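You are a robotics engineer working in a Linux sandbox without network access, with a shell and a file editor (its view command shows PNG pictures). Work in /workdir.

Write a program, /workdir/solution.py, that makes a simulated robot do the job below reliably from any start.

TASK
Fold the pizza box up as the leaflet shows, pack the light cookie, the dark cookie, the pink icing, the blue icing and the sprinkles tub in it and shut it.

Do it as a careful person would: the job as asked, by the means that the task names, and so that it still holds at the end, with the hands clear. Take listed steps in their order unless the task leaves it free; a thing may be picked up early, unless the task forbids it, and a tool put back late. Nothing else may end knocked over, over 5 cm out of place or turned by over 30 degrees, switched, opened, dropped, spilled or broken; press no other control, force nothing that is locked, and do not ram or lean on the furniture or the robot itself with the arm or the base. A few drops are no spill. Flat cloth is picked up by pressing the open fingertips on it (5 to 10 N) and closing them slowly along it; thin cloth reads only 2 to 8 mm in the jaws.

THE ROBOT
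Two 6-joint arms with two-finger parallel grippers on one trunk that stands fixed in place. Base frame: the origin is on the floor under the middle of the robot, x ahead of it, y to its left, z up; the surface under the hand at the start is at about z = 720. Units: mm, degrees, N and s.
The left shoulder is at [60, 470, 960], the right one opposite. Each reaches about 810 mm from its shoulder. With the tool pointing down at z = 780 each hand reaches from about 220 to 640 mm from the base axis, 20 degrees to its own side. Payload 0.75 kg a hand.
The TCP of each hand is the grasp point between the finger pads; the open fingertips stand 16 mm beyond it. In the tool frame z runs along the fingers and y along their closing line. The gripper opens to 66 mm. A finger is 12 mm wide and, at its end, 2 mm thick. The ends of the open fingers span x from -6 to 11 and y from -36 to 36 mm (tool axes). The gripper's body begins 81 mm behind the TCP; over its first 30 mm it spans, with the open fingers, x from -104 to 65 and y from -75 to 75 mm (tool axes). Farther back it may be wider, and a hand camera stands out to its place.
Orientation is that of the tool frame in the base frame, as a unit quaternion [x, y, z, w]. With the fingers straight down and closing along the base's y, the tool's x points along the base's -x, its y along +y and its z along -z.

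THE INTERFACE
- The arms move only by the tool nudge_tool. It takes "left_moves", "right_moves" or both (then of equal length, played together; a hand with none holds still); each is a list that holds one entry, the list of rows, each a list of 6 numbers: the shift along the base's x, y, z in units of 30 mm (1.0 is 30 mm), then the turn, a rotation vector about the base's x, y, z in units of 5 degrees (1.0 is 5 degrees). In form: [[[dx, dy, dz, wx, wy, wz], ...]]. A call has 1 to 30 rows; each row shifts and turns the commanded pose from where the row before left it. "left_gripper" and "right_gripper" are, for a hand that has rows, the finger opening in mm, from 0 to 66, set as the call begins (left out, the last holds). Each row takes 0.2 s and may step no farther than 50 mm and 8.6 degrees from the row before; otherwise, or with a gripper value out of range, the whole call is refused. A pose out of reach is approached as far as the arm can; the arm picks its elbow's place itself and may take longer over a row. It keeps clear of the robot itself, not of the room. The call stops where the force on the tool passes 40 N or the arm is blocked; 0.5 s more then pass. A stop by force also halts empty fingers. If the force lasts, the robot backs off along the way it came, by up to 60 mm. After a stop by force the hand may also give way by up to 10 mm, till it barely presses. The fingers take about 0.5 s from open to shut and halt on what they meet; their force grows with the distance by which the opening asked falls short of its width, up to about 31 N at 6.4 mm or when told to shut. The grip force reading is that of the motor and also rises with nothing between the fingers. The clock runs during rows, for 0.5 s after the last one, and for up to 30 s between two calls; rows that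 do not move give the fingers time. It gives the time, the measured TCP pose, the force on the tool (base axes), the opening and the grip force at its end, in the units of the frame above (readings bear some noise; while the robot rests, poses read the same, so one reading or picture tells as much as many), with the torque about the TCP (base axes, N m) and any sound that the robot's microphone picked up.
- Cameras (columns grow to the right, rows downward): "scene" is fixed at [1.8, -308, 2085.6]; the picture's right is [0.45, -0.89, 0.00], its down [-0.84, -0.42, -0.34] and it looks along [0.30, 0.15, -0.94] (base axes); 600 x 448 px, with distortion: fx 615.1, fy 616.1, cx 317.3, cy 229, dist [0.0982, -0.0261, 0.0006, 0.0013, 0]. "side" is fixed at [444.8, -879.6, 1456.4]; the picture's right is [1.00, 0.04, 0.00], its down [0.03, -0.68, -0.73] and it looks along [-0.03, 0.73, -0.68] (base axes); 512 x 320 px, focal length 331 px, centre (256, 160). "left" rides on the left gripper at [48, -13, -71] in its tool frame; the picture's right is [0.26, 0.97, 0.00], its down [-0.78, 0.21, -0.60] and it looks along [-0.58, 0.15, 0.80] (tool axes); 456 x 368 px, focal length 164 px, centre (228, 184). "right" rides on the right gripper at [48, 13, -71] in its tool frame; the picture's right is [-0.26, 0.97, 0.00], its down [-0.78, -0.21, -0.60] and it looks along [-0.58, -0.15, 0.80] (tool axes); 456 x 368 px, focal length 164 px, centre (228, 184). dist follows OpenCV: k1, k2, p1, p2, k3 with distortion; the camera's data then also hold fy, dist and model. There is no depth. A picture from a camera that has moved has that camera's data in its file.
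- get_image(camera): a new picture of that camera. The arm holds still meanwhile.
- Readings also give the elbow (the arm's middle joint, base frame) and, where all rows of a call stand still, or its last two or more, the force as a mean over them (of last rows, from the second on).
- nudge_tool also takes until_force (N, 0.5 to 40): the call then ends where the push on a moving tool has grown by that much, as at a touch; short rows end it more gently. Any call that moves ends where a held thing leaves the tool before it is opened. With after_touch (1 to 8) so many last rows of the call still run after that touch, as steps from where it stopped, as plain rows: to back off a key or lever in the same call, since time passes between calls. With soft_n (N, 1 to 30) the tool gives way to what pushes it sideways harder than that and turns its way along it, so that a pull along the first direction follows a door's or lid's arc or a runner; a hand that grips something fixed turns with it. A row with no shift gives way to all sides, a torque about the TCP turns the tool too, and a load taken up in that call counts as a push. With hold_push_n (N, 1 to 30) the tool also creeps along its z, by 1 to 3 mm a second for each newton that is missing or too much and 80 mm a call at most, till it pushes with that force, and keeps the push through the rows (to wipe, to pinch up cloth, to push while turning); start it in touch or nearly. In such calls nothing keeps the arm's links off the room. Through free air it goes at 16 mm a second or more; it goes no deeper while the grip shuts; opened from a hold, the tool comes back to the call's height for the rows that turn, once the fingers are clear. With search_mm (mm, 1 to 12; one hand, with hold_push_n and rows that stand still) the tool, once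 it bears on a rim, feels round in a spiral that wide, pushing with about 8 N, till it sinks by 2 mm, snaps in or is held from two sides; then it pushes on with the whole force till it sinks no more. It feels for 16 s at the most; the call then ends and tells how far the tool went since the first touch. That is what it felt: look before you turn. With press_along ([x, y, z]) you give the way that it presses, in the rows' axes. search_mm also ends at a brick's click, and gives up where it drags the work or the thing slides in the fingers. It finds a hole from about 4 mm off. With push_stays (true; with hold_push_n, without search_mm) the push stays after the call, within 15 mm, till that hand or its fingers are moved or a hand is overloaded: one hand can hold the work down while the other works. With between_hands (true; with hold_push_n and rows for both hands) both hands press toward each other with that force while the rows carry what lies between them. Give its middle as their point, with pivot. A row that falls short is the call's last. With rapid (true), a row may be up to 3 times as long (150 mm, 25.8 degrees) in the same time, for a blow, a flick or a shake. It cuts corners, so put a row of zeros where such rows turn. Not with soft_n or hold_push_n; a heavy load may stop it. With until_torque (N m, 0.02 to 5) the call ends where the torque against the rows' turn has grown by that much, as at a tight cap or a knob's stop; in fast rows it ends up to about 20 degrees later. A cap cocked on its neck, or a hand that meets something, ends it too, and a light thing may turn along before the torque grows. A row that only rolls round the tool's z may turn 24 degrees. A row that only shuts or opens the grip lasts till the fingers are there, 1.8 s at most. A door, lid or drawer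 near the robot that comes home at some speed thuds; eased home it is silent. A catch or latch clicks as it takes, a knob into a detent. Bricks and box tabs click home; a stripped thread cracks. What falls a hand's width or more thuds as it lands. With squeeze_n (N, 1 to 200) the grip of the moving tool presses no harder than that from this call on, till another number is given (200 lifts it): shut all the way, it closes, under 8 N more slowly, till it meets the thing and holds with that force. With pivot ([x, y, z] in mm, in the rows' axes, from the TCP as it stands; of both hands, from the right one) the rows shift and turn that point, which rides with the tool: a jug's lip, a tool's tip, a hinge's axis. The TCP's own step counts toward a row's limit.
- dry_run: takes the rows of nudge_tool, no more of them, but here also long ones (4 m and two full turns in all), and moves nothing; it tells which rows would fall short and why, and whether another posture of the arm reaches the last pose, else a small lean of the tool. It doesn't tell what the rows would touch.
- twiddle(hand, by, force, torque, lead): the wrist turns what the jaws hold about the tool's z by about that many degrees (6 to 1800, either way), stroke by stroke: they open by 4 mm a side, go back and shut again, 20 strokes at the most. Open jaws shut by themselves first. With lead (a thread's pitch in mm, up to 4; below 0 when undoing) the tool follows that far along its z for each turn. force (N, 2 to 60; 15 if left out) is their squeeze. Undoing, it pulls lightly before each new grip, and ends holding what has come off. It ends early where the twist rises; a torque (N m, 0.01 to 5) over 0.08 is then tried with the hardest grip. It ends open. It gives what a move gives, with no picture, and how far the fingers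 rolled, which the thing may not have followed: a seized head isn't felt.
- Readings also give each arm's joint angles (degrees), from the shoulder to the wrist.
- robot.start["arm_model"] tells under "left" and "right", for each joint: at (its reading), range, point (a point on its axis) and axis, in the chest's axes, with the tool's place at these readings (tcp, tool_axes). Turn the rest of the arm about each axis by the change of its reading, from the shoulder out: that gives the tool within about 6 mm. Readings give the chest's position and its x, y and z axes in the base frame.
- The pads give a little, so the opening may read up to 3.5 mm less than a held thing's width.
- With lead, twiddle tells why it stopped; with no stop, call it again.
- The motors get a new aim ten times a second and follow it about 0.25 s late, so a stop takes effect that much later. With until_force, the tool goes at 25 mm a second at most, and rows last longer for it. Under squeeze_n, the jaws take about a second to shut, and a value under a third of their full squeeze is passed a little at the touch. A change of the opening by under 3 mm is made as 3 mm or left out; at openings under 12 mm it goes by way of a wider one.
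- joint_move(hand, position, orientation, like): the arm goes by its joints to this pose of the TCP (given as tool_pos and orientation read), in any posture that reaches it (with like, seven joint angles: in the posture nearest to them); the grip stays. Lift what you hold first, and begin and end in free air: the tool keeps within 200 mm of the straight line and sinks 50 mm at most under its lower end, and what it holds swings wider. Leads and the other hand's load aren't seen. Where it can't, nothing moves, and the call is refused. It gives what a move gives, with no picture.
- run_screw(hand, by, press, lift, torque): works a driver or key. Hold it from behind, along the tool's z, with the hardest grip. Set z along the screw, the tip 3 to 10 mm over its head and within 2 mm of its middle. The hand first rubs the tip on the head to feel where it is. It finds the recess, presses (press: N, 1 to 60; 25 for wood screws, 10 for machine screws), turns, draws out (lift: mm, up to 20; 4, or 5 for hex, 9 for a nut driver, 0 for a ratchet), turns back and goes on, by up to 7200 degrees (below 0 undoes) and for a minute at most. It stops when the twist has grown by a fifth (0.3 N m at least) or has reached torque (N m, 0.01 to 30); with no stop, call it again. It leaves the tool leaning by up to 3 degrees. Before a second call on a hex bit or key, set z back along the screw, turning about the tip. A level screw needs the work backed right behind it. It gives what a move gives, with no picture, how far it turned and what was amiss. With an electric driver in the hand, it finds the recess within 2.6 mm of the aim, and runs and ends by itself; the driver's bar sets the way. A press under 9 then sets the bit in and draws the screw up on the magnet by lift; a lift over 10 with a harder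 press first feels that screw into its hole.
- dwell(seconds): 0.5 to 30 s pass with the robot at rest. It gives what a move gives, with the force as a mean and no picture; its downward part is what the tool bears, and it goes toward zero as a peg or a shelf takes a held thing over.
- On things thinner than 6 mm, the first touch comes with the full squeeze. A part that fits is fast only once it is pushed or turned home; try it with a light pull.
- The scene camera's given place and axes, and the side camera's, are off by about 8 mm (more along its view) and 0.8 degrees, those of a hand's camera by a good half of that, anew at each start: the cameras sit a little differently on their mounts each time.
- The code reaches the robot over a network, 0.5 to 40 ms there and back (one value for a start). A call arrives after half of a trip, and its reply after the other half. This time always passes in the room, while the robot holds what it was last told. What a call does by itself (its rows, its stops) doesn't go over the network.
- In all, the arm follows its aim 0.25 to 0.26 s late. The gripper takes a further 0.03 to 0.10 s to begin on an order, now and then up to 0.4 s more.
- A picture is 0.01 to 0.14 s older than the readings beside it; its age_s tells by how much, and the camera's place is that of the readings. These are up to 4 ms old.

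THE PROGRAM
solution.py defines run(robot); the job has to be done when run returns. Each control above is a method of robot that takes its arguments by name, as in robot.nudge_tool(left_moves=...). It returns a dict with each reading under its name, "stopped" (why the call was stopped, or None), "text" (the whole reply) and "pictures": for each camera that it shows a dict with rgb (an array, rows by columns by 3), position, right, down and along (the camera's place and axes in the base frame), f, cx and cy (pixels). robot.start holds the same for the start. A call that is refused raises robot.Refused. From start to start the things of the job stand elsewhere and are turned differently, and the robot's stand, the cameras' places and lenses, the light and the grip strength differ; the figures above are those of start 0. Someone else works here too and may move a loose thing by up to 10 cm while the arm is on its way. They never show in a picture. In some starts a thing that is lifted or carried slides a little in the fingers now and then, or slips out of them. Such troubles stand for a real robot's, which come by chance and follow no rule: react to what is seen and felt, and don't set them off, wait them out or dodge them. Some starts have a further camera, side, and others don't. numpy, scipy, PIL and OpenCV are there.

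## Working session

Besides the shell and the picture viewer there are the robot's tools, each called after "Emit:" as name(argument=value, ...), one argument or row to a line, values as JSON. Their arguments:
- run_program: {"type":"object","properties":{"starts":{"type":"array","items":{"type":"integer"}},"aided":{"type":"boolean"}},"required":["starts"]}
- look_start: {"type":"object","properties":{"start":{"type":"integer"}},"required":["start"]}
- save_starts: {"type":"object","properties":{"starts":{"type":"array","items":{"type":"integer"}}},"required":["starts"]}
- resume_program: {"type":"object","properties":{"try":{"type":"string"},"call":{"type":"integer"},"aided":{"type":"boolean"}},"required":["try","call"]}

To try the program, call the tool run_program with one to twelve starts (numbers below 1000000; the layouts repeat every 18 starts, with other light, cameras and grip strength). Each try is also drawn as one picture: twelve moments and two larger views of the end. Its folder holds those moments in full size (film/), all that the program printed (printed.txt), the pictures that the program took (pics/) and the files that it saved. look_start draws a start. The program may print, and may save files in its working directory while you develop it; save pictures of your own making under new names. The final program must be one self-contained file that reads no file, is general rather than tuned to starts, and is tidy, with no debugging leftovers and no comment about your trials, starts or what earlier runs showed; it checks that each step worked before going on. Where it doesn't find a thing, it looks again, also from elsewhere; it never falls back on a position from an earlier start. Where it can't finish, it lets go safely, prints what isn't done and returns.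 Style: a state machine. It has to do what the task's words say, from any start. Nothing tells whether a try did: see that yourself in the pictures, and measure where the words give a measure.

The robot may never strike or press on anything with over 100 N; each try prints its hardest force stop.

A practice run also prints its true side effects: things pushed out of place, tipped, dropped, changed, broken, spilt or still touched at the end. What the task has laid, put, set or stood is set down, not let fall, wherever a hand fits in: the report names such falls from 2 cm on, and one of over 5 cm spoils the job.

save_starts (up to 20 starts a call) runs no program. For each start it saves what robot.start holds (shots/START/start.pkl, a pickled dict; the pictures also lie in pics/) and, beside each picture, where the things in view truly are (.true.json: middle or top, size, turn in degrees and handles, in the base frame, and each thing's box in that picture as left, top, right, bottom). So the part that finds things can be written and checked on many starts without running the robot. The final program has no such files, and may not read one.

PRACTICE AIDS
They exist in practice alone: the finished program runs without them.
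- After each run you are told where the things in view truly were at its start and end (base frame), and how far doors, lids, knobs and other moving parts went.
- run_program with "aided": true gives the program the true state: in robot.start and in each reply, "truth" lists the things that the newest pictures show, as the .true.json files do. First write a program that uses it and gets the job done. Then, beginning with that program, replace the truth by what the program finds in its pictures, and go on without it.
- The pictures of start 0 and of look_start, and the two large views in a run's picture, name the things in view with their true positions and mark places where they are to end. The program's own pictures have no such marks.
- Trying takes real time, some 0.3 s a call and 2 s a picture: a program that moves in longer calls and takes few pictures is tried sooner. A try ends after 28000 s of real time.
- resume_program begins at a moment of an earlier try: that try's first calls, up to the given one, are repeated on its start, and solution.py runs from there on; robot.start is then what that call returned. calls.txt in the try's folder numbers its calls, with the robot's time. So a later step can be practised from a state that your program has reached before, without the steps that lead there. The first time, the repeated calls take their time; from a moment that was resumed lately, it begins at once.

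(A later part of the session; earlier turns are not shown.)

```bash
cd /workdir && cat src/f_folding.py
```

```text
# ---------------------------------------------------------------------------------------- folding
# A crease keeps about two thirds of an angle at which it has been held, so each is bent well past its aim.

SET_TIME = 8
FLIPS = (1, -1)
LOCKED = {'front': 90, 'ridge': 84, 'inner': 96, ('ear', NEAR, FRONT): 90, ('ear', FAR, FRONT): 90}
SPRUNG = [{'front': 52, 'ridge': 45, 'inner': 65, ('ear', NEAR, FRONT): 88, ('ear', FAR, FRONT): 88},
          {'front': 52, 'ridge': 57, 'inner': 25}]


def styles(*tilts):
    return [(tilt, flip) for tilt in tilts for flip in FLIPS]


def kept(angle):
    """Where a crease comes to rest after it was held at this angle."""
    return .645 * (angle - 12)


def stroke(crease, style):
    """The poses that turn a side wall about its crease, held across its width."""
    return [crease.hand(crease.at(23, -1, lean), lean, *style) for lean in range(1, 47, 3)]


class Folder(Bench):
    """The right hand's work on the card. Each action starts from what was last seen."""

    def __init__(self, robot):
        super().__init__(robot)
        self.strokes, self.firm, self.tabs, self.level = Counter(), set(), 0, False

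    def moved(self, pose, place, share=1):
        """Where a pose that is fixed to the card goes as the card is carried to a place (x, y, yaw)."""
        shift = share * (place - self.box.values[:3])
        R = turn(shift[2] * Z)
        return self.box.middle + shift * (1, 1, 0) + R @ (pose[0] - self.box.middle), R @ pose[1]

    def carry(self, place):
        shift = place - self.box.values[:3]
        count = int(max(np.hypot(*shift[:2]) / 15, abs(shift[2]) / 3)) + 2
        self.right.follow([self.moved(self.right.aim, place, (k + 1) / count) for k in range(count)])
        self.box = self.box.placed(*place)

    def move_blank(self, place):
        """Slides the flat blank under the open fingertips, by the end that is farther from where it belongs."""
        def plan(y, heading, lean):
            pose = self.box.at(0, y, 2), turn(heading * Z) @ turn(lean * Y) @ DOWN
            return [shifted(pose, 50 * Z), pose, self.moved(pose, place, .5), shifted(self.moved(pose, place), 50 * Z)]

        arm, goal = self.right, self.box.placed(*place)
        ends = sorted((y for y in (-80, 0, 120, 240) if self.box.at(0, y, 0)[0] > 290),
                      key=lambda y: -np.linalg.norm(goal.at(0, y, 0) - self.box.at(0, y, 0)))
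        _, (above, on, *_) = arm.easiest(plan, [(y, heading, lean) for y in ends[:1] or [-120]
                                                for lean in (0, -20) for heading in (0, 45, -45)])
        self.approach(arm, above, 66)
        arm.line(on, step=15)
        arm.bear(-15 * Z)
        self.carry(place)
        arm.shift(50 * Z, push=0 * Z)

    def move_box(self, place):
        """Slides the box by a side wall."""
        def plan(along, lean, side, *style):
            crease = self.box.crease(('side', side), along)
            pose = crease.hand(crease.at(1 + 30 * cos_sin(self.box['side', side])[0], 20), lean, *style)
            return [drawn_back(pose, 60), pose, drawn_back(self.moved(pose, place), 60), self.moved(pose, place)]

        arm = self.right
        walls = [side for side in (FAR, NEAR) if self.box['side', side] > 70]
        grips = [(along, lean, side, *style) for along, lean in ((0, 0), (-55, 0), (0, 14), (-55, 14))
                 for style in styles(0, 15, -15) for side in walls]
        _, (above, grip, out, _) = arm.easiest(plan, grips, lambda poses: min(map(self.body_room, poses[:2])) > 0, enough=8)
        self.approach(arm, above, 30)
        arm.line(grip)
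        self.take_card()
        self.carry(place)
        arm.grip(30)
        arm.line(out)

    def move_card(self, place):
        with suppress(Unreachable):
            return self.move_box(place)
        if self.box['front'] > 80:
            raise Unreachable('the right hand finds no wall to slide the box by')
        self.move_blank(place)

    def take_card(self):
        """Shuts the right hand on the faces of the card."""
        self.right.grip(0, rows=3)
        if not 1 < self.right.gap < 7:
            raise Trouble('the fingers missed the card')

    def set_on(self, crease, style, middle, push):
        """Brings the open fingertips down astride a side wall or an ear."""
        arm = self.right
        arm.line(crease.hand(crease.at(middle, 7), -2, *style))
        arm.settle()
        arm.line(crease.hand(crease.at(middle, 0), -2, *style), push=-push * Z)

    def start_side(self, side):
        """Levers a flat side wall up a little by its front ear, gripped across its width.

        One fingertip slides over the card into the slit beside the ear.
        """
        arm, crease = self.right, self.box.crease(('side', side), -118)

        def plan(*style):
            return [crease.hand(crease.at(23, up), lean, *style) for up, lean in ((55, -2), (-1.5, 0), (2, -12))] + stroke(crease, style)

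        style, (above, on, heel, *bend) = arm.easiest(plan, styles(10, -10))
        self.approach(arm, above, 60)
        lying = self.likeness()
        self.expect(*({('side', side): rest} for rest in (18, 0, 30)))
        self.set_on(crease, style, 23.5, 6)
        try:
            with suppress(Slipped):
                arm.grip(34, squeeze=12)
                for push in np.arange(4.5, -4, -1.5):
                    if arm.gap > 43:
                        arm.follow([arm.aim] * 3, push=-push * Z)
                if 36 < arm.gap < 46:
                    arm.line(on, push=-7 * Z)
                    arm.grip(0, rows=3)
                    arm.follow(bend, push=-2 * Z)
                    arm.hold(SET_TIME)
                    self.strokes[side] += 1
        finally:
            self.prise_out(heel, above, lying)

    def prise_out(self, heel, above, lying):
        """Draws the fingertip out of the slit, where it sticks, while the other one holds the ear down.

        It is done again, harder, for as long as the scene shows that the blank has come up with the hand.
        """
        arm = self.right
        arm.grip(47)
        for gap, push in ((26, 8), (26, 12), (18, 12), (18, 15), (12, 15), (32, 15)):
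            with suppress(Slipped):
                arm.grip(gap)
            if arm.gap > gap + 2:
                arm.grip(47)
            arm.line(heel, push=-push * Z)
            arm.line(above, push=0 * Z)
            if self.likeness() > .8 * lying:
                return

    def lift_side(self, side):
        """Levers a raised side wall up farther, squeezed between its edge and the corner of its crease."""
        arm, crease, angle = self.right, self.box.crease(('side', side)), self.box['side', side]
        middle = 23.5 * cos_sin(angle)[0]

        def plan(*style):
            return [crease.hand(crease.at(middle, up), -2, *style) for up in (60, 0)] + stroke(crease, style)

        style, (above, _, *bend) = arm.easiest(plan, styles(0, 12, -12, 22, -22))
        self.approach(arm, above, 66)
        self.expect(*({('side', side): rest} for rest in (44 if angle < 33 else 75, 75, 44, angle)))
        self.set_on(crease, style, middle, 9)
        with suppress(Slipped):
            arm.grip(0, rows=3, squeeze=12)
        with suppress(Slipped):
            arm.follow(bend, push=-6 * Z, gap=0 if arm.gap < 25 else None)
            arm.hold(SET_TIME)
            arm.follow(bend[:2:-1], push=0 * Z)
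        arm.grip(50)
        arm.line(above)

    def stand_side(self, side):
        """Takes a side wall that nearly stands by its top and bends it hard inward."""
        arm, crease, angle = self.right, self.box.crease(('side', side)), self.box['side', side]
        tip = crease.at(34, 0, angle)
        aside = ((tip - crease.at(0, 34, -12)) @ crease.out) * crease.out

        def plan(*style):
            around = crease.hand(tip, -12, *style)
            return [shifted(around, 55 * Z), around] + [crease.hand(crease.at(0, 34, lean) + aside, lean, *style)
                                                        for lean in np.linspace(-12, 56, 14)]

        _, (above, around, *bend) = arm.easiest(plan, styles(0, 12, -12, 22, -22))
        self.approach(arm, above, 30)
        self.expect(*({('side', side): rest, ('ear', side, FRONT): ears, ('ear', side, BACK): ears}
                      for rest, ears in ((87, -10), (83, 0))))
        arm.line(around)
        arm.line(bend[0], gap=0)
        self.take_card()
        arm.follow(bend[1:], push=-9 * Z)
        arm.hold(SET_TIME + 2)
        self.firm.add(side)
        arm.follow(bend[:1:-1], push=0 * Z)
        arm.grip(30, rows=3)
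        arm.shift(60 * Z)

    def fold_ear(self, side, end):
        """Turns an ear in. The hand lifts that end of the box a little, so that the far end bears on the table and stays put."""
        arm, name = self.right, ('ear', side, end)
        crease = Crease(self.box.at(side * HALF_WIDTH, end * 93.3, 26), end * self.box.axes[:, 1], -side * self.box.axes[:, 0])
        start, top = self.box[name] if self.box[name] > 15 else min(self.box[name], -8), 153

        def pose(angle, flip, raised=1):
            lean = (np.interp(angle, (0, 15, 60), (0, .03, .05)) * crease.ray(angle)
                    + np.interp(angle, (15, 45), (0, .08)) * crease.out)
            return (crease.at(44, 0, angle) + raised * (2 if angle < 14 else 5) * Z,
                    tool_axes(flip * crease.ray(angle + 90), raised * lean - Z))

        def sweep(first, last, flip):
            return [pose(angle, flip) for angle in np.linspace(first, last, int(abs(last - first) / 6) + 2)]

        (flip,), (grip, *bend) = arm.easiest(lambda flip: [pose(start, flip, 0)] + sweep(start, top, flip), [(1,), (-1,)])
        self.approach(arm, shifted(grip, 55 * Z), 30)
        arm.line(grip)
        self.take_card()
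        self.expect({('side', side): self.box['side', side], name: kept(top)})
        for k in range(0, len(bend), 7):
            arm.follow(bend[k:k + 7])
            if abs(self.strayed()[2]) > 16:
                raise Trouble('the box turns with its ear')
        arm.hold(SET_TIME)
        arm.follow(sweep(top, kept(top) + 6, flip))
        arm.grip(30)
        arm.shift(60 * Z)

    def tip_over(self, end):
        """Starts the front or back crease by tipping the box over it, held by an ear."""
        arm, name = self.right, 'back' if end == BACK else 'front'

        def plan(side, *style):
            crease = self.box.crease(name, side * 60)
            return [crease.hand(crease.at(-3.2, 19, lean), lean, *style) for lean in np.linspace(0, -50, 14)]

        arm_styles = [(side, *style) for side in (NEAR, FAR) for style in styles(0, 12, -12)]
        _, poses = arm.easiest(plan, arm_styles)
        self.approach(arm, shifted(poses[0], 60 * Z), 30)
        arm.line(poses[0])
        self.take_card()
        self.expect({name: 20 if end == BACK else 25})
        arm.press(-9 * Z)
        arm.follow(poses)
        arm.hold(SET_TIME)
        arm.follow(poses[::-1])
        arm.grip(20)
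        arm.shift(70 * Z, push=0 * Z)

    def raise_front(self):
        """Slides the fingers along the half-raised front flap and stands it up."""
        arm, crease = self.right, self.box.crease('front')

        def plan(*style):
            grip = crease.hand(crease.at(29, 19), -55, *style)
            outside = shifted(grip, 75 * (crease.ray(self.box['front'] + 2) - (grip[1][:, 2] @ crease.axis) * crease.axis))
            bend = [crease.hand(crease.at(0, 33, lean), lean, *style) for lean in np.linspace(-55, 0, 14)]
            return [drawn_back(bend[4], 80), outside, grip] + bend

        _, (away, outside, grip, *bend) = arm.easiest(plan, styles(0, 12, -12, 22, -22, 30, -30))
        self.approach(arm, outside, 40)
        arm.line(grip)
        self.take_card()
        self.expect({'front': 51})
        arm.follow(bend, push=-3 * Z)
        arm.hold(SET_TIME)
        arm.follow(bend[:3:-1], push=0 * Z)
        arm.grip(20)
        arm.line(away)

    def inner_wall(self, front, ridge, inner, out, off=0):
        """A point of the inner front wall with the creases at these angles, and off its outer face."""
        crease = self.box.with_angles({'front': front, 'ridge': ridge}).crease('inner')
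        return crease.at(out, -off, inner)

    def roll_front(self):
        """Bends the front flap's upper half over into the box."""
        arm, crease = self.right, self.box.crease('front')
        start = vec(self.box['front'], self.box['ridge'], self.box['inner'])

        def held(share, *style):
            angles = start + (vec(90, 32.5, 32.5) - start) * share
            return crease.hand(self.inner_wall(*angles, 32) - 15 * share * crease.out, angles.sum() - 90, *style)

        def bent(fold, lean, gap, tilt, flip):
            tip, R = crease.hand(self.inner_wall(90, fold / 2, fold / 2, 32, 1.5) - 15 * crease.out, lean, tilt, flip)
            return tip - flip * R[:, 1] * gap / 2, R

        def plan(*style):
            poses = [held(share, *style) for share in np.linspace(0, 1, 28)]
            return [drawn_back(poses[0], 45)] + poses

        style, (outside, *bend) = arm.easiest(plan, styles(0, 12, -12, 22, -22, 30, -30))
        self.approach(arm, outside, 34)
        arm.line(bend[0])
        self.take_card()
        self.expect({'front': 52, 'ridge': 58, 'inner': 18})
        arm.follow(bend[1:7], push=-9 * Z)
        arm.follow(bend[7:])
        for fold, lean, gap in ((75, 60, 10), (88, 55, 17), (100, 48, 24), (112, 40, 30), (125, 30, 30), (138, 22, 30),
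                                (150, 15, 30)):
            arm.line(bent(fold, lean, gap, *style), swing=3, push=-6 * Z, gap=gap)
        arm.hold(SET_TIME)
        arm.follow([bent(fold, 15, 30, *style) for fold in np.linspace(150, 90, 7)], push=0 * Z)
        arm.shift(50 * Z)

    def astride(self, angles, out, lean, gap, tilt, flip):
        """The pose with one fingertip on the inner front wall and the other outside the box."""
        tip, R = self.box.crease('front').hand(self.inner_wall(*angles, out, HALF_THICKNESS), lean, tilt, flip)
        return tip + flip * R[:, 1] * gap / 2, R

    def lock_front(self):
        """Stands the front wall up by its rolled top and squeezes the inner wall down against it."""
        arm, crease = self.right, self.box.crease('front')
        start = vec(self.box['front'], self.box['ridge'], self.box['inner'])

        def plan(*style):
            return [self.astride(start + (vec(90, 95, 15) - start) * k, 35, 15 * k - 20, 64, *style)
                    for k in np.linspace(0, 1, 16)]

        style, poses = arm.easiest(plan, styles(0, 12, -12))
        self.approach(arm, shifted(poses[0], 45 * Z + 8 * crease.out), 64)
        self.expect(*SPRUNG)
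        arm.line(poses[0])
        arm.follow(poses[1:6], push=-5 * Z)
        arm.follow(poses[6:])
        arm.clicks, held_up = 0, 0.
        for inner in (20, 29, 38, 46, 54, 62, 70, 78, 78, 78, 78):
            gap = (crease.origin - self.inner_wall(90, 92, inner, 38, HALF_THICKNESS)) @ crease.out + HALF_THICKNESS
            pose = self.astride((90, 92, inner), 38, 0, gap, *style)
            with suppress(Slipped):
                arm.line(shifted(pose, held_up * Z), push=-4 * Z, gap=gap)
            held_up = max(0, arm.pose[0][2] - pose[0][2] - 5)
            if inner == 78 and not held_up:
                break
        self.rock_tabs()

    def seat_tabs(self):
        """Takes the front wall again when it stands with only one tab home."""
        arm, crease = self.right, self.box.crease('front')
        _, (above, around) = arm.easiest(lambda *style: [crease.hand(crease.at(-3.3, z), 0, *style) for z in (75, 13)],
                                         styles(0, 12, -12))
        self.approach(arm, above, 44)
        self.expect(LOCKED, *SPRUNG)
        arm.line(around)
        arm.clicks = 0
        self.rock_tabs()

    def work_down(self, tip, R):
        """Squeezes and rocks an inner wall that an ear holds up until it gives, then slides down along it."""
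        arm, crease = self.right, self.box.crease('front')
        for lean in (0, 6, 12, 16, 8, 16, 8, 16, 8, 16):
            with suppress(Slipped):
                arm.line((tip, turn(lean * crease.axis) @ R), swing=3, push=-10 * Z, gap=0)
            if arm.gap < 11:
                break
        if 5 < arm.gap < 11:
            arm.line((tip, R), push=0 * Z)
            arm.grip(14)
            arm.line((crease.at(-3.3, 11), R), step=6)

    def rock_tabs(self):
        """Shuts the fingers on the doubled front wall and rocks it until both tabs have clicked."""
        arm, crease = self.right, self.box.crease('front')

        def middle():
            return arm.pose[0] + ((crease.origin - arm.pose[0]) @ crease.out - 3.3) * crease.out

        R = arm.pose[1]
        if arm.pose[0][2] > TABLE + 28:
            self.work_down(middle(), R)
        tip = middle()
        for rise in (1, 3, 5, 8):
            with suppress(Slipped):
                arm.line((tip + rise * Z, R), push=0 * Z, gap=0)
            arm.grip(0)
            if arm.gap < 11:
                break
        tip = arm.pose[0]
        for lean in (3, 6, 9, 12, 15, 6, -4, 6, 12, 18):
            if self.tabs + arm.clicks < 2 and arm.gap > 5:
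                arm.line((tip, turn(lean * crease.axis) @ R), swing=3, push=-5 * Z)
        self.tabs += arm.clicks
        if self.tabs:
            self.expect(LOCKED, *SPRUNG * (self.tabs < 2))
        arm.grip(40)
        arm.line((tip + 55 * Z, R), push=0 * Z)

    def level_ridge(self):
        """Presses the front wall's ridge down level."""
        arm, crease = self.right, self.box.crease('front')
        _, (above, on) = arm.easiest(lambda *style: [crease.hand(crease.at(-3, z), 0, *style) for z in (85, 50)], styles(0))
        self.approach(arm, above, 0)
        arm.line(on, step=12)
        arm.press(-16 * Z)
        arm.line(above, push=0 * Z)
        self.box, self.level = self.box.with_angles(LOCKED), True
        self.expect({})

    def fold_wing(self, side):
        """Lifts the lid by the front end of a wing and twists that wing over, while the left hand holds the box."""
        arm, name, slope = self.right, ('wing', side), self.box.slope
        start, top, level, steep = self.box[name], 160, max(slope, 27), 55

        def pose(slope, angle, slant, flip, back=0):
            box = self.box.sloped(slope)
            crease, along = box.crease(name, 292), box.crease('flap').out
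            cos, sin = cos_sin(slant)
            return (crease.at(32, 0, angle) + back * along,
                    tool_axes(flip * crease.ray(angle + 90), -cos * along - sin * crease.ray(angle)))

        def plan(*style):
            lifted = pose(level, start, *style)
            return ([pose(level, kept(top), *style, 60), (pose(slope, start, *style, 55)[0], lifted[1]),
                     (pose(slope, start, *style)[0], lifted[1]), lifted]
                    + [pose(angle, start, *style) for angle in np.linspace(level, steep, 7)]
                    + [pose(steep, angle, *style) for angle in np.linspace(start, top, 25)])

        style, (away, outside, around, lifted, *bend) = arm.easiest(plan, styles(30, 34, 38))
        self.pin()
        self.approach(arm, outside, 34)
        arm.line(around)
        arm.line(lifted if start < 45 else around, gap=8)
        self.take_card()
        self.expect({'back': 17, 'lid': -2, 'flap': -10, name: 90}, {'back': 27})
        arm.follow(bend[:7], push=-4 * self.box.sloped(steep).crease('flap').out)
        arm.follow(bend[7:])
        arm.hold(SET_TIME + 2)
        arm.follow([pose(steep + (level - steep) * k, top + (kept(top) - top) * k, *style) for k in np.linspace(0, 1, 12)], push=0 * Z)
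        arm.grip(30)
        arm.line(away)
        self.unpin()

    def fold_flap(self):
        """Bends the lid's flap only so far that it stays springy, for its spring holds the lid shut."""
        arm, top = self.right, 118
        first = vec(self.box['back'], self.box['lid'], max(self.box['flap'], 0) + 4)
        bent, last = vec(min(self.box.slope, 20) - 4, 0, top), vec(*first[:2], kept(top))

        def pose(angles, flip):
            crease = self.box.with_angles(dict(zip(('back', 'lid'), angles))).crease('flap')
            return crease.hand(crease.at(24, 0, angles[2]), angles[2] - 90, 0, flip)

        def plan(flip):
            bend = [pose(angles, flip) for angles in np.linspace(first, bent, 20)]
            return [drawn_back(pose(last, flip), 60), drawn_back(bend[0], 50)] + bend

        (flip,), (away, outside, *bend) = arm.easiest(plan, [(1,), (-1,)])
        self.pin()
        self.approach(arm, outside, 50)
        arm.line(bend[0])
        self.take_card()
        self.expect({'back': first[0], 'lid': first[1], 'flap': 68})
        arm.follow(bend[1:])
        arm.hold(SET_TIME + 2)
        arm.follow([pose(angles, flip) for angles in np.linspace(bent, last, 14)])
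        arm.grip(36)
        arm.line(away)
        self.unpin()
```

```bash
cd /workdir && cat src/g_packing.py
```

```text
# ---------------------------------------------------------------------------------------- packing

GRIP_HEIGHT = 5         # of the fingertips over the floor on which a thing stands


class Packer(Folder):
    """Finds the five things and sets them in the box, with whichever hand reaches."""

    def __init__(self, robot):
        super().__init__(robot)
        self.places, self.taken_at, self.lifted, self.fallen = {}, {}, None, False

    def in_box(self, point, inset):
        return abs((point - self.box.middle) @ self.box.axes)[:2].max() < 80 - inset

    def in_tray(self, point):
        """How far inside the tray's rim a point is."""
        return cv2.pointPolygonTest(self.tray, tuple(point[:2]), True)

    def on_floor(self, point):
        """The point of the box's floor, the tray or the table that is under this one."""
        return vec(*point[:2], TABLE + (BOX_FLOOR if self.in_box(point, -10) else TRAY_FLOOR * (self.in_tray(point) > 0)))

    def find_things(self):
        """Finds the things in a view of the scene; for what that doesn't show, the hands' cameras look too."""
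        view = self.view('scene')
        self.tray = find_tray(view)
        seen = {thing: find_thing(view, thing, *WORKTOP) for thing in THINGS}
        piled = self.pile(view, seen[self.lifted]) if seen.get(self.lifted) is not None else {}
        for arm, target in ((self.left, vec(*self.tray.mean(0), TABLE)), (self.right, self.box.middle),
                            (self.left, vec(300, 100, TABLE)), (self.right, vec(330, -330, TABLE))):
            missing = [thing for thing in THINGS if seen[thing] is None and thing not in piled]
            if not missing:
                break
            with suppress(Unreachable):
                self.travel(arm, arm.easiest(
                    lambda heading, lean: [gazing(target, turn(heading * Z) @ turn(lean * Y) @ DOWN, 300)],
                    grid((0, 40, -40), (0, -20)))[1][0])
                view = self.view(arm.hand)
                seen.update({thing: find_thing(view, thing, *WORKTOP) for thing in missing})
                self.park(arm)
        for thing in THINGS:
            if seen[thing] is None and thing not in piled:
                raise Trouble(f'the {thing.name} is not to be seen')
        self.places = {thing: piled[thing] if thing in piled else self.on_floor(seen[thing]) for thing in THINGS}

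    def pile(self, view, place):
        """If the thing last lifted lies on others: their places, and its own at the height at which they prop it."""
        top, level = self.lifted, self.on_floor(place)[2]
        for _ in range(2):
            beyond = {thing: np.linalg.norm((place - self.places[thing])[:2]) - thing.radius for thing in THINGS if thing != top}
            under = [thing for thing in beyond if beyond[thing] < top.radius - 6]
            if not under:
                return {}
            height = level + max(thing.height * top.radius / (top.radius + max(beyond[thing], 0)) for thing in under)
            place = place + (view.eye - place) * (height - place[2]) / (view.eye[2] - place[2])
        return {top: place, **{thing: self.places[thing] for thing in under}}

    def gap_around(self, thing, point):
        """How much room the thing would have at this point from the other things."""
        return min(np.linalg.norm((point - place)[:2]) - other.radius - thing.radius
                   for other, place in self.places.items() if other != thing)

    def packed(self, thing):
        return self.in_box(self.places[thing], thing.radius - 2) and self.gap_around(thing, self.places[thing]) > -8

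    def slot(self, thing):
        """The thing's own place in the box; if another thing lies there, the roomiest place."""
        own = self.box.at(*thing.slot, BOX_FLOOR)
        others = [self.box.at(*xy, BOX_FLOOR) for xy in grid(*[np.linspace(-1, 1, 21) * (72 - thing.radius)] * 2)]
        return own if self.gap_around(thing, own) > 4 else max(others, key=lambda place: self.gap_around(thing, place))

    def free_spots(self, thing):
        """Free places on the tray and the table, those first that lie best for both hands."""
        card = self.box.points()[:, :2]
        spots = [self.on_floor(vec(*xy, 0)) for xy in grid(np.arange(325, 521, 15), np.arange(-130, 131, 15))]
        spots = [spot for spot in spots if abs(self.in_tray(spot)) > thing.radius + 16 and self.gap_around(thing, spot) > 20
                 and np.linalg.norm(card - spot[:2], axis=1).min() > thing.radius + 25 and not self.in_box(spot, -20)]
        return sorted(spots, key=lambda spot: max(np.linalg.norm(spot - shoulder) for shoulder in SHOULDER.values()))

    def stance(self, arm, thing, point, tilt, headings, gap):
        """The best heading for a hand that comes down round the thing at this point, so tilted and so far open."""
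        def plan(heading):
            return [(point + z * Z, turn(heading * Z) @ turn(tilt * Y) @ DOWN) for z in (0, 65)]

        def clear(poses):
            tip, R = poses[0]
            ends, back = tip + np.outer(FLIPS, R[:, 1]) * (gap / 2 + 2), np.arange(0, 61, 10)
            apart = (ends[:, None] - np.outer(back, R[:, 2]))[:, :, None] - card
            apart[..., 2] = np.maximum(apart[..., 2], 0)
            return (self.body_room(poses[0]) > 8
                    and min(self.gap_around(thing, end) for end in ends) + thing.radius > 8
                    and (np.linalg.norm(apart, axis=3).min(2) > 5 + back / 5).all())

        card = self.box.points()
        (heading,), poses = arm.easiest(plan, grid(headings), clear, 0)
        return heading, poses

    def route(self, arm, thing, start, goal):
        """The hand's orientations for taking a thing and for setting it down; it tilts only as far as its reach asks."""
        best, least = None, 0
        for tilt in (0, -14, 14, -26, 26, -35):
            with suppress(Unreachable):
                heading, taking = self.stance(arm, thing, start, tilt, np.arange(0, 360, 15), 66)
                _, setting = self.stance(arm, thing, goal, tilt, heading + np.arange(-90, 91, 15), 2 * thing.radius + 9)
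                ease = min(map(arm.margin, taking + setting + between(taking[1], setting[1], 8)))
                if ease > least:
                    best, least = (taking[0][1], setting[0][1]), ease + 2 if ease < 9 else np.inf
        if best is None:
            raise Unreachable(f'the {arm.hand} hand cannot move the {thing.name}')
        return best

    def pack(self, thing):
        """Sets a thing in the box; where neither hand reaches both, one hand first brings it within the other's reach."""
        start, slot = self.places[thing], self.slot(thing)
        self.fallen = False
        for arm in (self.left, self.right):
            with suppress(Unreachable):
                return self.transfer(arm, thing, slot, *self.route(arm, thing, start, slot))
        for spot in self.free_spots(thing)[:18:3]:
            with suppress(Unreachable):
                self.route(self.right, thing, spot, slot)
                return self.transfer(self.left, thing, spot, *self.route(self.left, thing, start, spot))
        raise Unreachable(f'neither hand can bring the {thing.name} to the box')

    def take_thing(self, arm, thing, R):
        """Centres the open hand over a thing by its camera, feels for the floor and grips it gently."""
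        place = self.places[thing]
        self.approach(arm, (place + 55 * Z, R), 66)
        for _ in range(4):
            arm.settle()
            seen = find_thing(self.view(arm.hand), thing, place[:2], (23, 23), place[2] - TABLE, BY_EITHER)
            if seen is None or np.linalg.norm(seen - place) > 20:
                raise Trouble(f'the {thing.name} has been moved')
            place, off = seen, np.linalg.norm((seen - arm.pose[0])[:2])
            arm.line((place + (thing.height + 12) * Z, R))
            if off < 2 and arm.pose[0][2] < place[2] + 45:
                break
        arm.settle()
        ground = self.on_floor(place)
        arm.line((ground + 8 * Z, R), step=10)
        arm.line((ground - 3 * Z, R), step=4)
        floor = arm.pose[0][2] - ground[2]
        if floor > 10:
            raise Trouble(f'a finger has met the {thing.name}')
        arm.line((place + (floor + GRIP_HEIGHT) * Z, R))
        arm.grip(0, rows=8, squeeze=thing.squeeze)
        if not thing.narrowest < arm.gap < 2 * thing.radius + 6:
            raise Trouble(f'the fingers missed the {thing.name}')
        return floor

    def transfer(self, arm, thing, goal, taking, setting):
        """Carries a thing to a goal, no higher than the other things and the box's walls ask, and sets it down."""
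        floor = self.take_thing(arm, thing, taking)
        self.lifted = thing
        start = self.taken_at[arm] = arm.aim
        end, card = goal + (floor + GRIP_HEIGHT) * Z, self.box.points()
        way = []
        for point, R in between(start, (end, setting), int(np.linalg.norm(end - start[0]) / 18) + 8):
            beside = np.maximum(np.linalg.norm((card - point)[:, :2], axis=1) - thing.radius - 14, 0)
            way.append((point + max(32, (card[:, 2] - TABLE + 8 - beside).max()) * Z, R))
        try:
            arm.line(way[0], step=12)
            arm.follow(way)
            arm.settle()
            arm.line((end - 2 * Z, setting), step=10)
        except Slipped:
            del self.taken_at[arm]
            self.fallen = True
            raise
        arm.grip(2 * thing.radius + 9, rows=3)
        del self.taken_at[arm]
        arm.line((goal + 75 * Z, setting), step=15)
        self.park(arm)

    def put_back(self, arm):
        """Sets what the hand still holds down where it was taken."""
        if arm in self.taken_at:
            pose = self.taken_at.pop(arm)
            arm.line((vec(*arm.aim[0][:2], TABLE + 70), arm.aim[1]))
            arm.line(shifted(pose, 60 * Z))
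            arm.line(pose, step=12)


# ---------------------------------------------------------------------------------------- shutting

TUCK = (-124, 100), (-110, 94), (-97, 86), (-86, 80), (-77, 77), (-80, 67)    # y and z of the fingertips that turn the flap in
SHUT, UNTUCKED = {'back': 87, 'lid': 89, 'flap': 90}, {'back': 86, 'lid': 82, 'flap': 51}
AJAR, UPRIGHT = {'back': 30, 'lid': 38, 'flap': 60}, {'back': 50, 'lid': 50, 'flap': 55}


class Shutter(Packer):
    """The right hand swings the lid over from behind; the left holds the box and then tucks the flap in."""

    def __init__(self, robot):
        super().__init__(robot)
        self.shuttings, self.pressed = 0, False

    def things_show(self):
        view = self.view('scene')
        return any(find_thing(view, thing, self.box.middle[:2], (70, 70), BOX_FLOOR, BY_BOTH) is not None for thing in THINGS)

    def on_lid(self, back, lid, out, off=0):
        """A point of the lid's outer face with its two creases at these angles."""
        return self.box.with_angles({'back': back}).crease('lid').at(out, -HALF_THICKNESS - off, lid)

    def from_behind(self, pitch, roll=0):
        """The orientation of a hand that points to the box's front and so steeply down."""
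        return tool_axes(-self.box.axes[:, 0], -self.box.crease('back').ray(pitch)) @ turn(roll * Z)

    def from_front(self, y, z, pitch, heading, flip):
        """The pose of shut fingers that point into the box over its front wall."""
        pointing = self.box.axes @ turn(heading * Z) @ vec(0, *cos_sin(-pitch))
        return self.box.at(0, y, z), tool_axes(flip * self.box.axes[:, 1], pointing)

    @property
    def lid_bent(self):
        """Whether the lid has been down before. It is then pushed at its hinge, lest its wings catch on the ears."""
        return self.box['lid'] > 20

    def lid_swing(self):
        """The poses in which the fingers get behind the lid and push it two thirds shut."""
        def pose(back, lid, off=0, beyond=0):
            out = np.interp(back + lid, (80, 105), (100, 16)) if self.lid_bent else 160 - lid
            pitch = np.interp(back + lid, (90, 180), (40, 75))
            R = self.from_behind(pitch)
            return self.on_lid(back, lid, out + beyond, off) - np.interp(back + lid - pitch, (80, 100), (5.5, -5.5)) * R[:, 0], R

        back, lid = self.box['back'], min(self.box['lid'], 56)
        return ([pose(back, lid, 70) if self.lid_bent else pose(back, lid, 25, 67), pose(back, lid, 25)]
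                + [pose(back + k * (90 - back), lid, max(18 - 36 * k, 0)) for k in np.linspace(0, 1, 15)]
                + [pose(90, angle) for angle in np.linspace(lid, 58, 4 if self.lid_bent else 16)])

    def lid_hold(self, roll):
        """The poses in which the fingers turn on the lid and spread, so that the rear one ends at its hinge."""
        def pose(share, gap=0):
            lid, out, pitch = first + share * (last - first)
            return (self.on_lid(90, lid, out) + (way * gap / 2 - 5.5 + 4.5 * share) * self.from_behind(pitch)[:, 0],
                    self.from_behind(pitch, share * roll))

        first, last, way = (vec(58, 16, 63), vec(58, 13, 57), 1) if self.lid_bent else (vec(58, 102, 63), vec(60, 68, 70), -1)
        return [pose(share) for share in np.linspace(0, 1, 16)], {gap: pose(1, gap) for gap in (15, 30, 45, 60)}

    def shut_lid(self):
        """Swings the lid over and tucks its flap in; each further go reaches in by another depth."""
        left, right, deeper = self.left, self.right, (0, 4, 8, -4)[self.shuttings % 4]

        def flat(lid, roll):
            return self.on_lid(89, lid + 1, 37), self.from_behind(lid, roll)

        def left_plan(*style):
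            return [self.from_front(y, z, *style) for y, z in ((-92, 95), (-92, 50), (-140, 100), *(TUCK + vec(deeper, 0)))]

        _, (above, pin, clear, *tuck, low) = left.easiest(left_plan, grid((48, 54), (12, 25), FLIPS))
        outside, *swing = self.lid_swing()
        (roll,), _ = right.easiest(lambda roll: [outside, *swing, flat(61, roll), flat(90, roll)], [(90,), (-90,)])
        slide_back, spread = self.lid_hold(roll)
        self.approach(left, above, 0)
        left.line(pin, step=15)
        left.press(-10 * Z)
        self.approach(right, outside, 30)
        self.expect(SHUT, UNTUCKED, UPRIGHT, AJAR)
        self.shuttings, self.pressed = self.shuttings + 1, False
        right.line(swing[0])
        right.follow(swing[1:])
        right.grip(0)
        right.follow(slide_back, push=-2 * Z)
        for gap, pose in spread.items():
            right.line(pose, gap=gap)
        right.line(flat(61, roll), swing=3)
        right.press(-12 * Z)
        left.shift(3 * Z, push=0 * Z)
        left.line(shifted(drawn_back(left.aim, 15), -15 * self.box.axes[:, 1]))
        left.line(clear)
        left.line(tuck[0])
        right.line(flat(70, roll), swing=3)
        left.follow(tuck[1:])
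        right.line(flat(75, roll), swing=3)
        left.line(low, step=6)
        right.line(flat(80, roll), swing=3)
        left.line(shifted(drawn_back(left.aim, 50), -20 * self.box.axes[:, 1]), push=0 * Z)
        right.line(flat(90, roll), swing=2)
        right.hold(SET_TIME)
        right.shift(70 * Z, push=0 * Z)
        self.park(left)

    def lift_lid(self):
        """Raises a lid that sticks with its flap outside, by the fingertips under the flap's edge."""
        edges = np.array([self.box.with_angles({'lid': lid}).flap_edge for lid in np.linspace(self.box['lid'], 46, 14)])
        tips = edges - edges[0] + (-102, edges[0, 1] - 20)
        way = edges[0] + (-35, 25), tips[0] + (-22, 8), *tips, tips[-1] + (-50, 10)
        arm = self.left
        _, (above, before, under, *rise, away) = arm.easiest(
            lambda *style: [self.from_front(y, z, *style) for y, z in way], grid((48, 54), (12, 25), FLIPS))
        self.approach(arm, above, 0)
        self.expect(UPRIGHT, AJAR, UNTUCKED)
        arm.line(before)
        arm.line(under, step=10)
        arm.follow(rise)
        arm.hold(SET_TIME / 2)
        arm.line(away)
        self.park(arm)

    def press_lid(self):
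        """Presses the lid's front edge down flush."""
        arm = self.right

        def plan(heading, lean):
            return [(self.box.at(0, -68, z), turn(heading * Z) @ turn(lean * Y) @ DOWN) for z in (105, 50)]

        _, (above, on) = arm.easiest(plan, grid((0, 45), (0, -15, -30)))
        self.approach(arm, above, 0)
        self.expect({'back': 88, 'lid': 93})
        arm.line(on, step=8)
        arm.press(-10 * Z)
        arm.hold(SET_TIME)
        arm.line(above, push=0 * Z)
        self.pressed = True
```

Emit:
resume_program(
  try="110_start206",
  call=878,
  aided=true,
)

```text
start 206: the program ran to its end; ended at 1640 s after 116 calls; force stops 0; side effects: none; picture: runs/119_start206/film.png
truly, at the start (base frame, mm): pizza box middle [401.0, -181.0, 721.0], turned 153.0 degrees; light cookie middle [286.0, 213.0, 732.0], turned -95.0 degrees; pizza box inside top [401.0, -183.0, 723.0], turned 153.0 degrees; dark cookie middle [292.0, 136.0, 732.0], turned -75.0 degrees; pink icing middle [373.0, 205.0, 735.0], turned -95.0 degrees; blue icing middle [376.0, 128.0, 735.0], turned -95.0 degrees; sprinkles tub middle [452.0, 160.0, 735.0], turned -95.0 degrees; teal party tray middle [365.0, 168.0, 725.0], turned -95.0 degrees; pizza box right side middle [298.0, -129.0, 721.0], turned to 0.0 degrees (shut 90.0, open 0.0); pizza box right front ear middle [354.0, -20.0, 721.0], turned to -0.0 degrees (shut 90.0, open 0.0); pizza box front wall middle [456.0, -74.0, 721.0], turned to -0.0 degrees (shut 90.0, open 0.0); pizza box wall top middle [469.0, -49.0, 721.0], turned to -0.0 degrees (shut 90.0, open 0.0); pizza box right back ear middle [244.0, -236.0, 721.0], turned to 0.0 degrees (shut 90.0, open 0.0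); pizza box inner wall middle [481.0, -25.0, 721.0], turned to 0.0 degrees (shut 90.0, open 0.0); pizza box back wall middle [347.0, -289.0, 721.0], turned to -0.0 degrees (shut 90.0, open 0.0); pizza box left side middle [505.0, -234.0, 721.0], turned to 0.0 degrees (shut 90.0, open 0.0)
truly, at the end (base frame, mm): pizza box inside top [372.0, -160.0, 723.0], turned 178.0 degrees; teal party tray middle [368.0, 165.0, 725.0], turned -95.0 degrees; lighting board middle [535.0, 665.0, 767.0], turned -180.0 degrees
truly, parts that move: pizza box right side turns from 90 (shut) to 0 (open) degrees: 0 at the start, 0 to 90.9 on the way, 90.9 at the end; pizza box right front ear turns from 90 (shut) to 0 (open) degrees: -0 at the start, -0 to -0 on the way, -0 at the end; pizza box front wall turns from 90 (shut) to 0 (open) degrees: -0 at the start, -0 to 90.5 on the way, 89.5 at the end; pizza box wall top turns from 90 (shut) to 0 (open) degrees: -0 at the start, -0 to 81.9 on the way, 81.9 at the end; pizza box right back ear turns from 90 (shut) to 0 (open) degrees: 0 at the start, 0 to 89.5 on the way, 89.5 at the end; pizza box inner wall turns from 90 (shut) to 0 (open) degrees: 0 at the start, 0 to 97.5 on the way, 97.2 at the end; pizza box back wall turns from 90 (shut) to 0 (open) degrees: -0 at the start, -0 to 89.3 on the way, 87.5 at the end; pizza box left side turns from 90 (shut) to 0 (open) degrees: 0 at the start, 0 to 91 on the way, 90.9 at the end
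```

```bash
cd /workdir && cat runs/119*/log.txt | cut -c1-170
```

```text
restored 111_start206 1366.8 lid
   moved [ 2  1 -3] err [ 0.   0.7 -0. ] in=91(+5) ba=86(+1) li=81(-1) fl=51(+1)
1493s#893 lift_lid
1504s#895 l [  31 -481  267] e [ 0 -1  1] F [-3  1  0] g 0.0 0.0 20.9 ba=86? li=81? fl=51
1507s#899 l [   0 -123   52] e [0 1 0] F [  6 -10   6] g  0.0 21.5 ba=86 li=81 fl=51
1508s#901 l [   1 -103   42] e [ 1 -1 -1] F [ 10 -13   4] g  0.0 20.8 ba=49 li=81? fl=51? d[ 0 -1  0] t0 z721.0
1512s#903 l [ -1 -55 160] e [-1  2  0] F [ 12 -18  -1] g  0.0 22.0 ba=49? li=51 fl=55 d[ 0 -1  0] t0 z721.0
1518s#906 l [   0 -107  171] e [0 0 1] F [-13  16  -1] g  0.0 21.0 ba=49? li=51 fl=55 d[ 0 -1  0] t0 z721.0
   moved [ 0 -1  0] err [-0.9  1.6  0.1] ri=82(+4) ba=49(-0) li=51(+0) fl=55(-0)
1529s#917 shut_lid
1538s#919 l [  30 -479  265] e [ 2 -2  0] F [-4  3 -1] g 0.0 0.0 21.3 ba=49? li=51 fl=55? d[ 1 -1  0] t0 z721.0
1542s#923 l [ -1 -91  54] e [-1  1  4] F [ 10 -13  10] g  0.0 21.5 ba=49 li=51? fl=55? d[ 2 -3 -1] t0 z721.0
1543s#925 l [  0 -90  54] e [0 2 4] F [ 7 -9 10] g  0.0 21.1 ba=49 li=51? fl=55? d[ 2 -3 -1] t0 z721.0
1544s#927 r [-35 536 231] e [-1  3  1] F [ 8 -5 -2] g 30.0 29.9 0.0 ba=49 li=51? fl=55? d[ 2 -3 -1] t0 z721.0
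1548s#931 r [ -1 153  69] e [-1  1  0] F [10  2  7] g  29.9 0.1 ba=49 li=51 fl=55? d[ 2 -3 -1] t0 z721.0
1552s#933 r [-1 87 59] e [-1  1  1] F [ 1  3 -8] g  29.9 0.0 ba=88 li=60 fl=55 d[ 2 -3 -1] t0 z721.0
1553s#935 r [-3 86 60] e [-3  0  2] F [ 0  2 -7] g 0.0 0.0 22.2 ba=86 li=64 fl=55 d[ 1 -3 -1] t0 z721.0
1557s#937 r [ 1 87 57] e [1 0 0] F [-1 -1  5] g  0.0 22.8 ba=89 li=65 fl=63 d[ 1 -3 -1] t0 z721.0
1558s#939 r [-1 81 63] e [-1  0  1] F [ 2  1 -8] g 15.0 15.1 0.5 ba=85 li=69 fl=64 d[ 1 -3 -1] t0 z721.0
1560s#941 r [ 0 76 65] e [0 2 0] F [ 1  3 -8] g 30.0 30.2 0.6 ba=86 li=69 fl=64 d[ 1 -3 -1] t0 z721.0
1561s#943 r [ 1 70 70] e [1 2 0] F [ 1  3 -8] g 45.0 45.2 0.0 ba=86 li=68 fl=64 d[ 1 -3 -1] t0 z721.0
1562s#945 r [ 0 65 74] e [0 3 0] F [  2   4 -10] g 60.0 60.3 0.7 ba=86 li=67 fl=64 d[ 1 -3 -1] t0 z721.0
1563s#947 r [ 0 64 71] e [ 0 -2  2] F [ 4  3 -1] g  60.0 0.0 ba=84 li=71 fl=64 d[ 1 -3 -1] t0 z721.0
1564s#949 r [-1 65 71] e [-1 -1  2] F [3 2 1] g  59.7 0.1 ba=85 li=72 fl=64 d[ 1 -3 -1] t0 z721.0
1564s#951 l [  0 -91  54] e [0 1 1] F [ 2 -1 -7] g  0.0 21.1 ba=84 li=71 fl=64 d[ 1 -3 -1] t0 z721.0
1566s#953 l [   1 -115   65] e [-1  1  0] F [-10  14  -7] g  0.0 21.0 ba=84 li=71 fl=64 d[ 1 -3 -1] t0 z721.0
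1567s#955 l [   0 -139   99] e [ 0  1 -1] F [-10  12  -7] g  0.0 21.6 ba=84 li=71 fl=64 d[ 1 -3 -1] t0 z721.0
1568s#957 l [  -3 -124  101] e [-3  0  1] F [ 10 -13   3] g  0.0 21.7 ba=84 li=70 fl=64 d[ 2 -3 -1] t0 z721.0
1569s#959 r [-2 62 66] e [-2 -1  2] F [10  6 10] g  59.7 0.0 ba=85 li=75 fl=64 d[ 1 -3 -1] t0 z721.0
1571s#961 l [ -3 -79  74] e [-3 -2 -3] F [ 10 -16   4] g  0.0 20.9 ba=86 li=80 fl=97 d[ 1 -5 -1] t0 z721.0
1572s#963 r [-1 63 61] e [-1  1  1] F [12 10 12] g  60.3 0.0 ba=86 li=80 fl=95 d[ 1 -6 -1] t0 z721.0
1574s#965 l [ -2 -81  63] e [-2 -1 -4] F [-3  1  4] g  0.0 21.3 ba=86 li=83 fl=92 d[ 1 -6 -1] t0 z721.0
1575s#967 r [-1 62 58] e [-1  1  0] F [11 10 11] g  60.3 0.1 ba=86 li=84 fl=91 d[ 1 -6 -1] t0 z721.0
1576s#969 l [   7 -129  107] e [ 1 -1 -1] F [-9 13 -7] g  0.0 21.3 ba=86 li=84 fl=91 d[ 1 -6 -1] t0 z721.0
1578s#971 r [-1 61 51] e [-1  0  0] F [ 9 10  8] g  60.3 0.2 ba=87 li=92 fl=87
1588s#974 r [ -2  59 121] e [-2 -1  0] F [  1   1 -10] g  60.3 0.0 ba=87 li=93 fl=87
   moved [ 1 -6 -1] err [-0.4  1.  -0. ] ba=87(-0) li=93(+0) fl=87(-19)
1597s#984 press_lid
   saw [-1.2 -0.8  0. ] ba=87 li=95
1636s#1000 end done cpu 40
```

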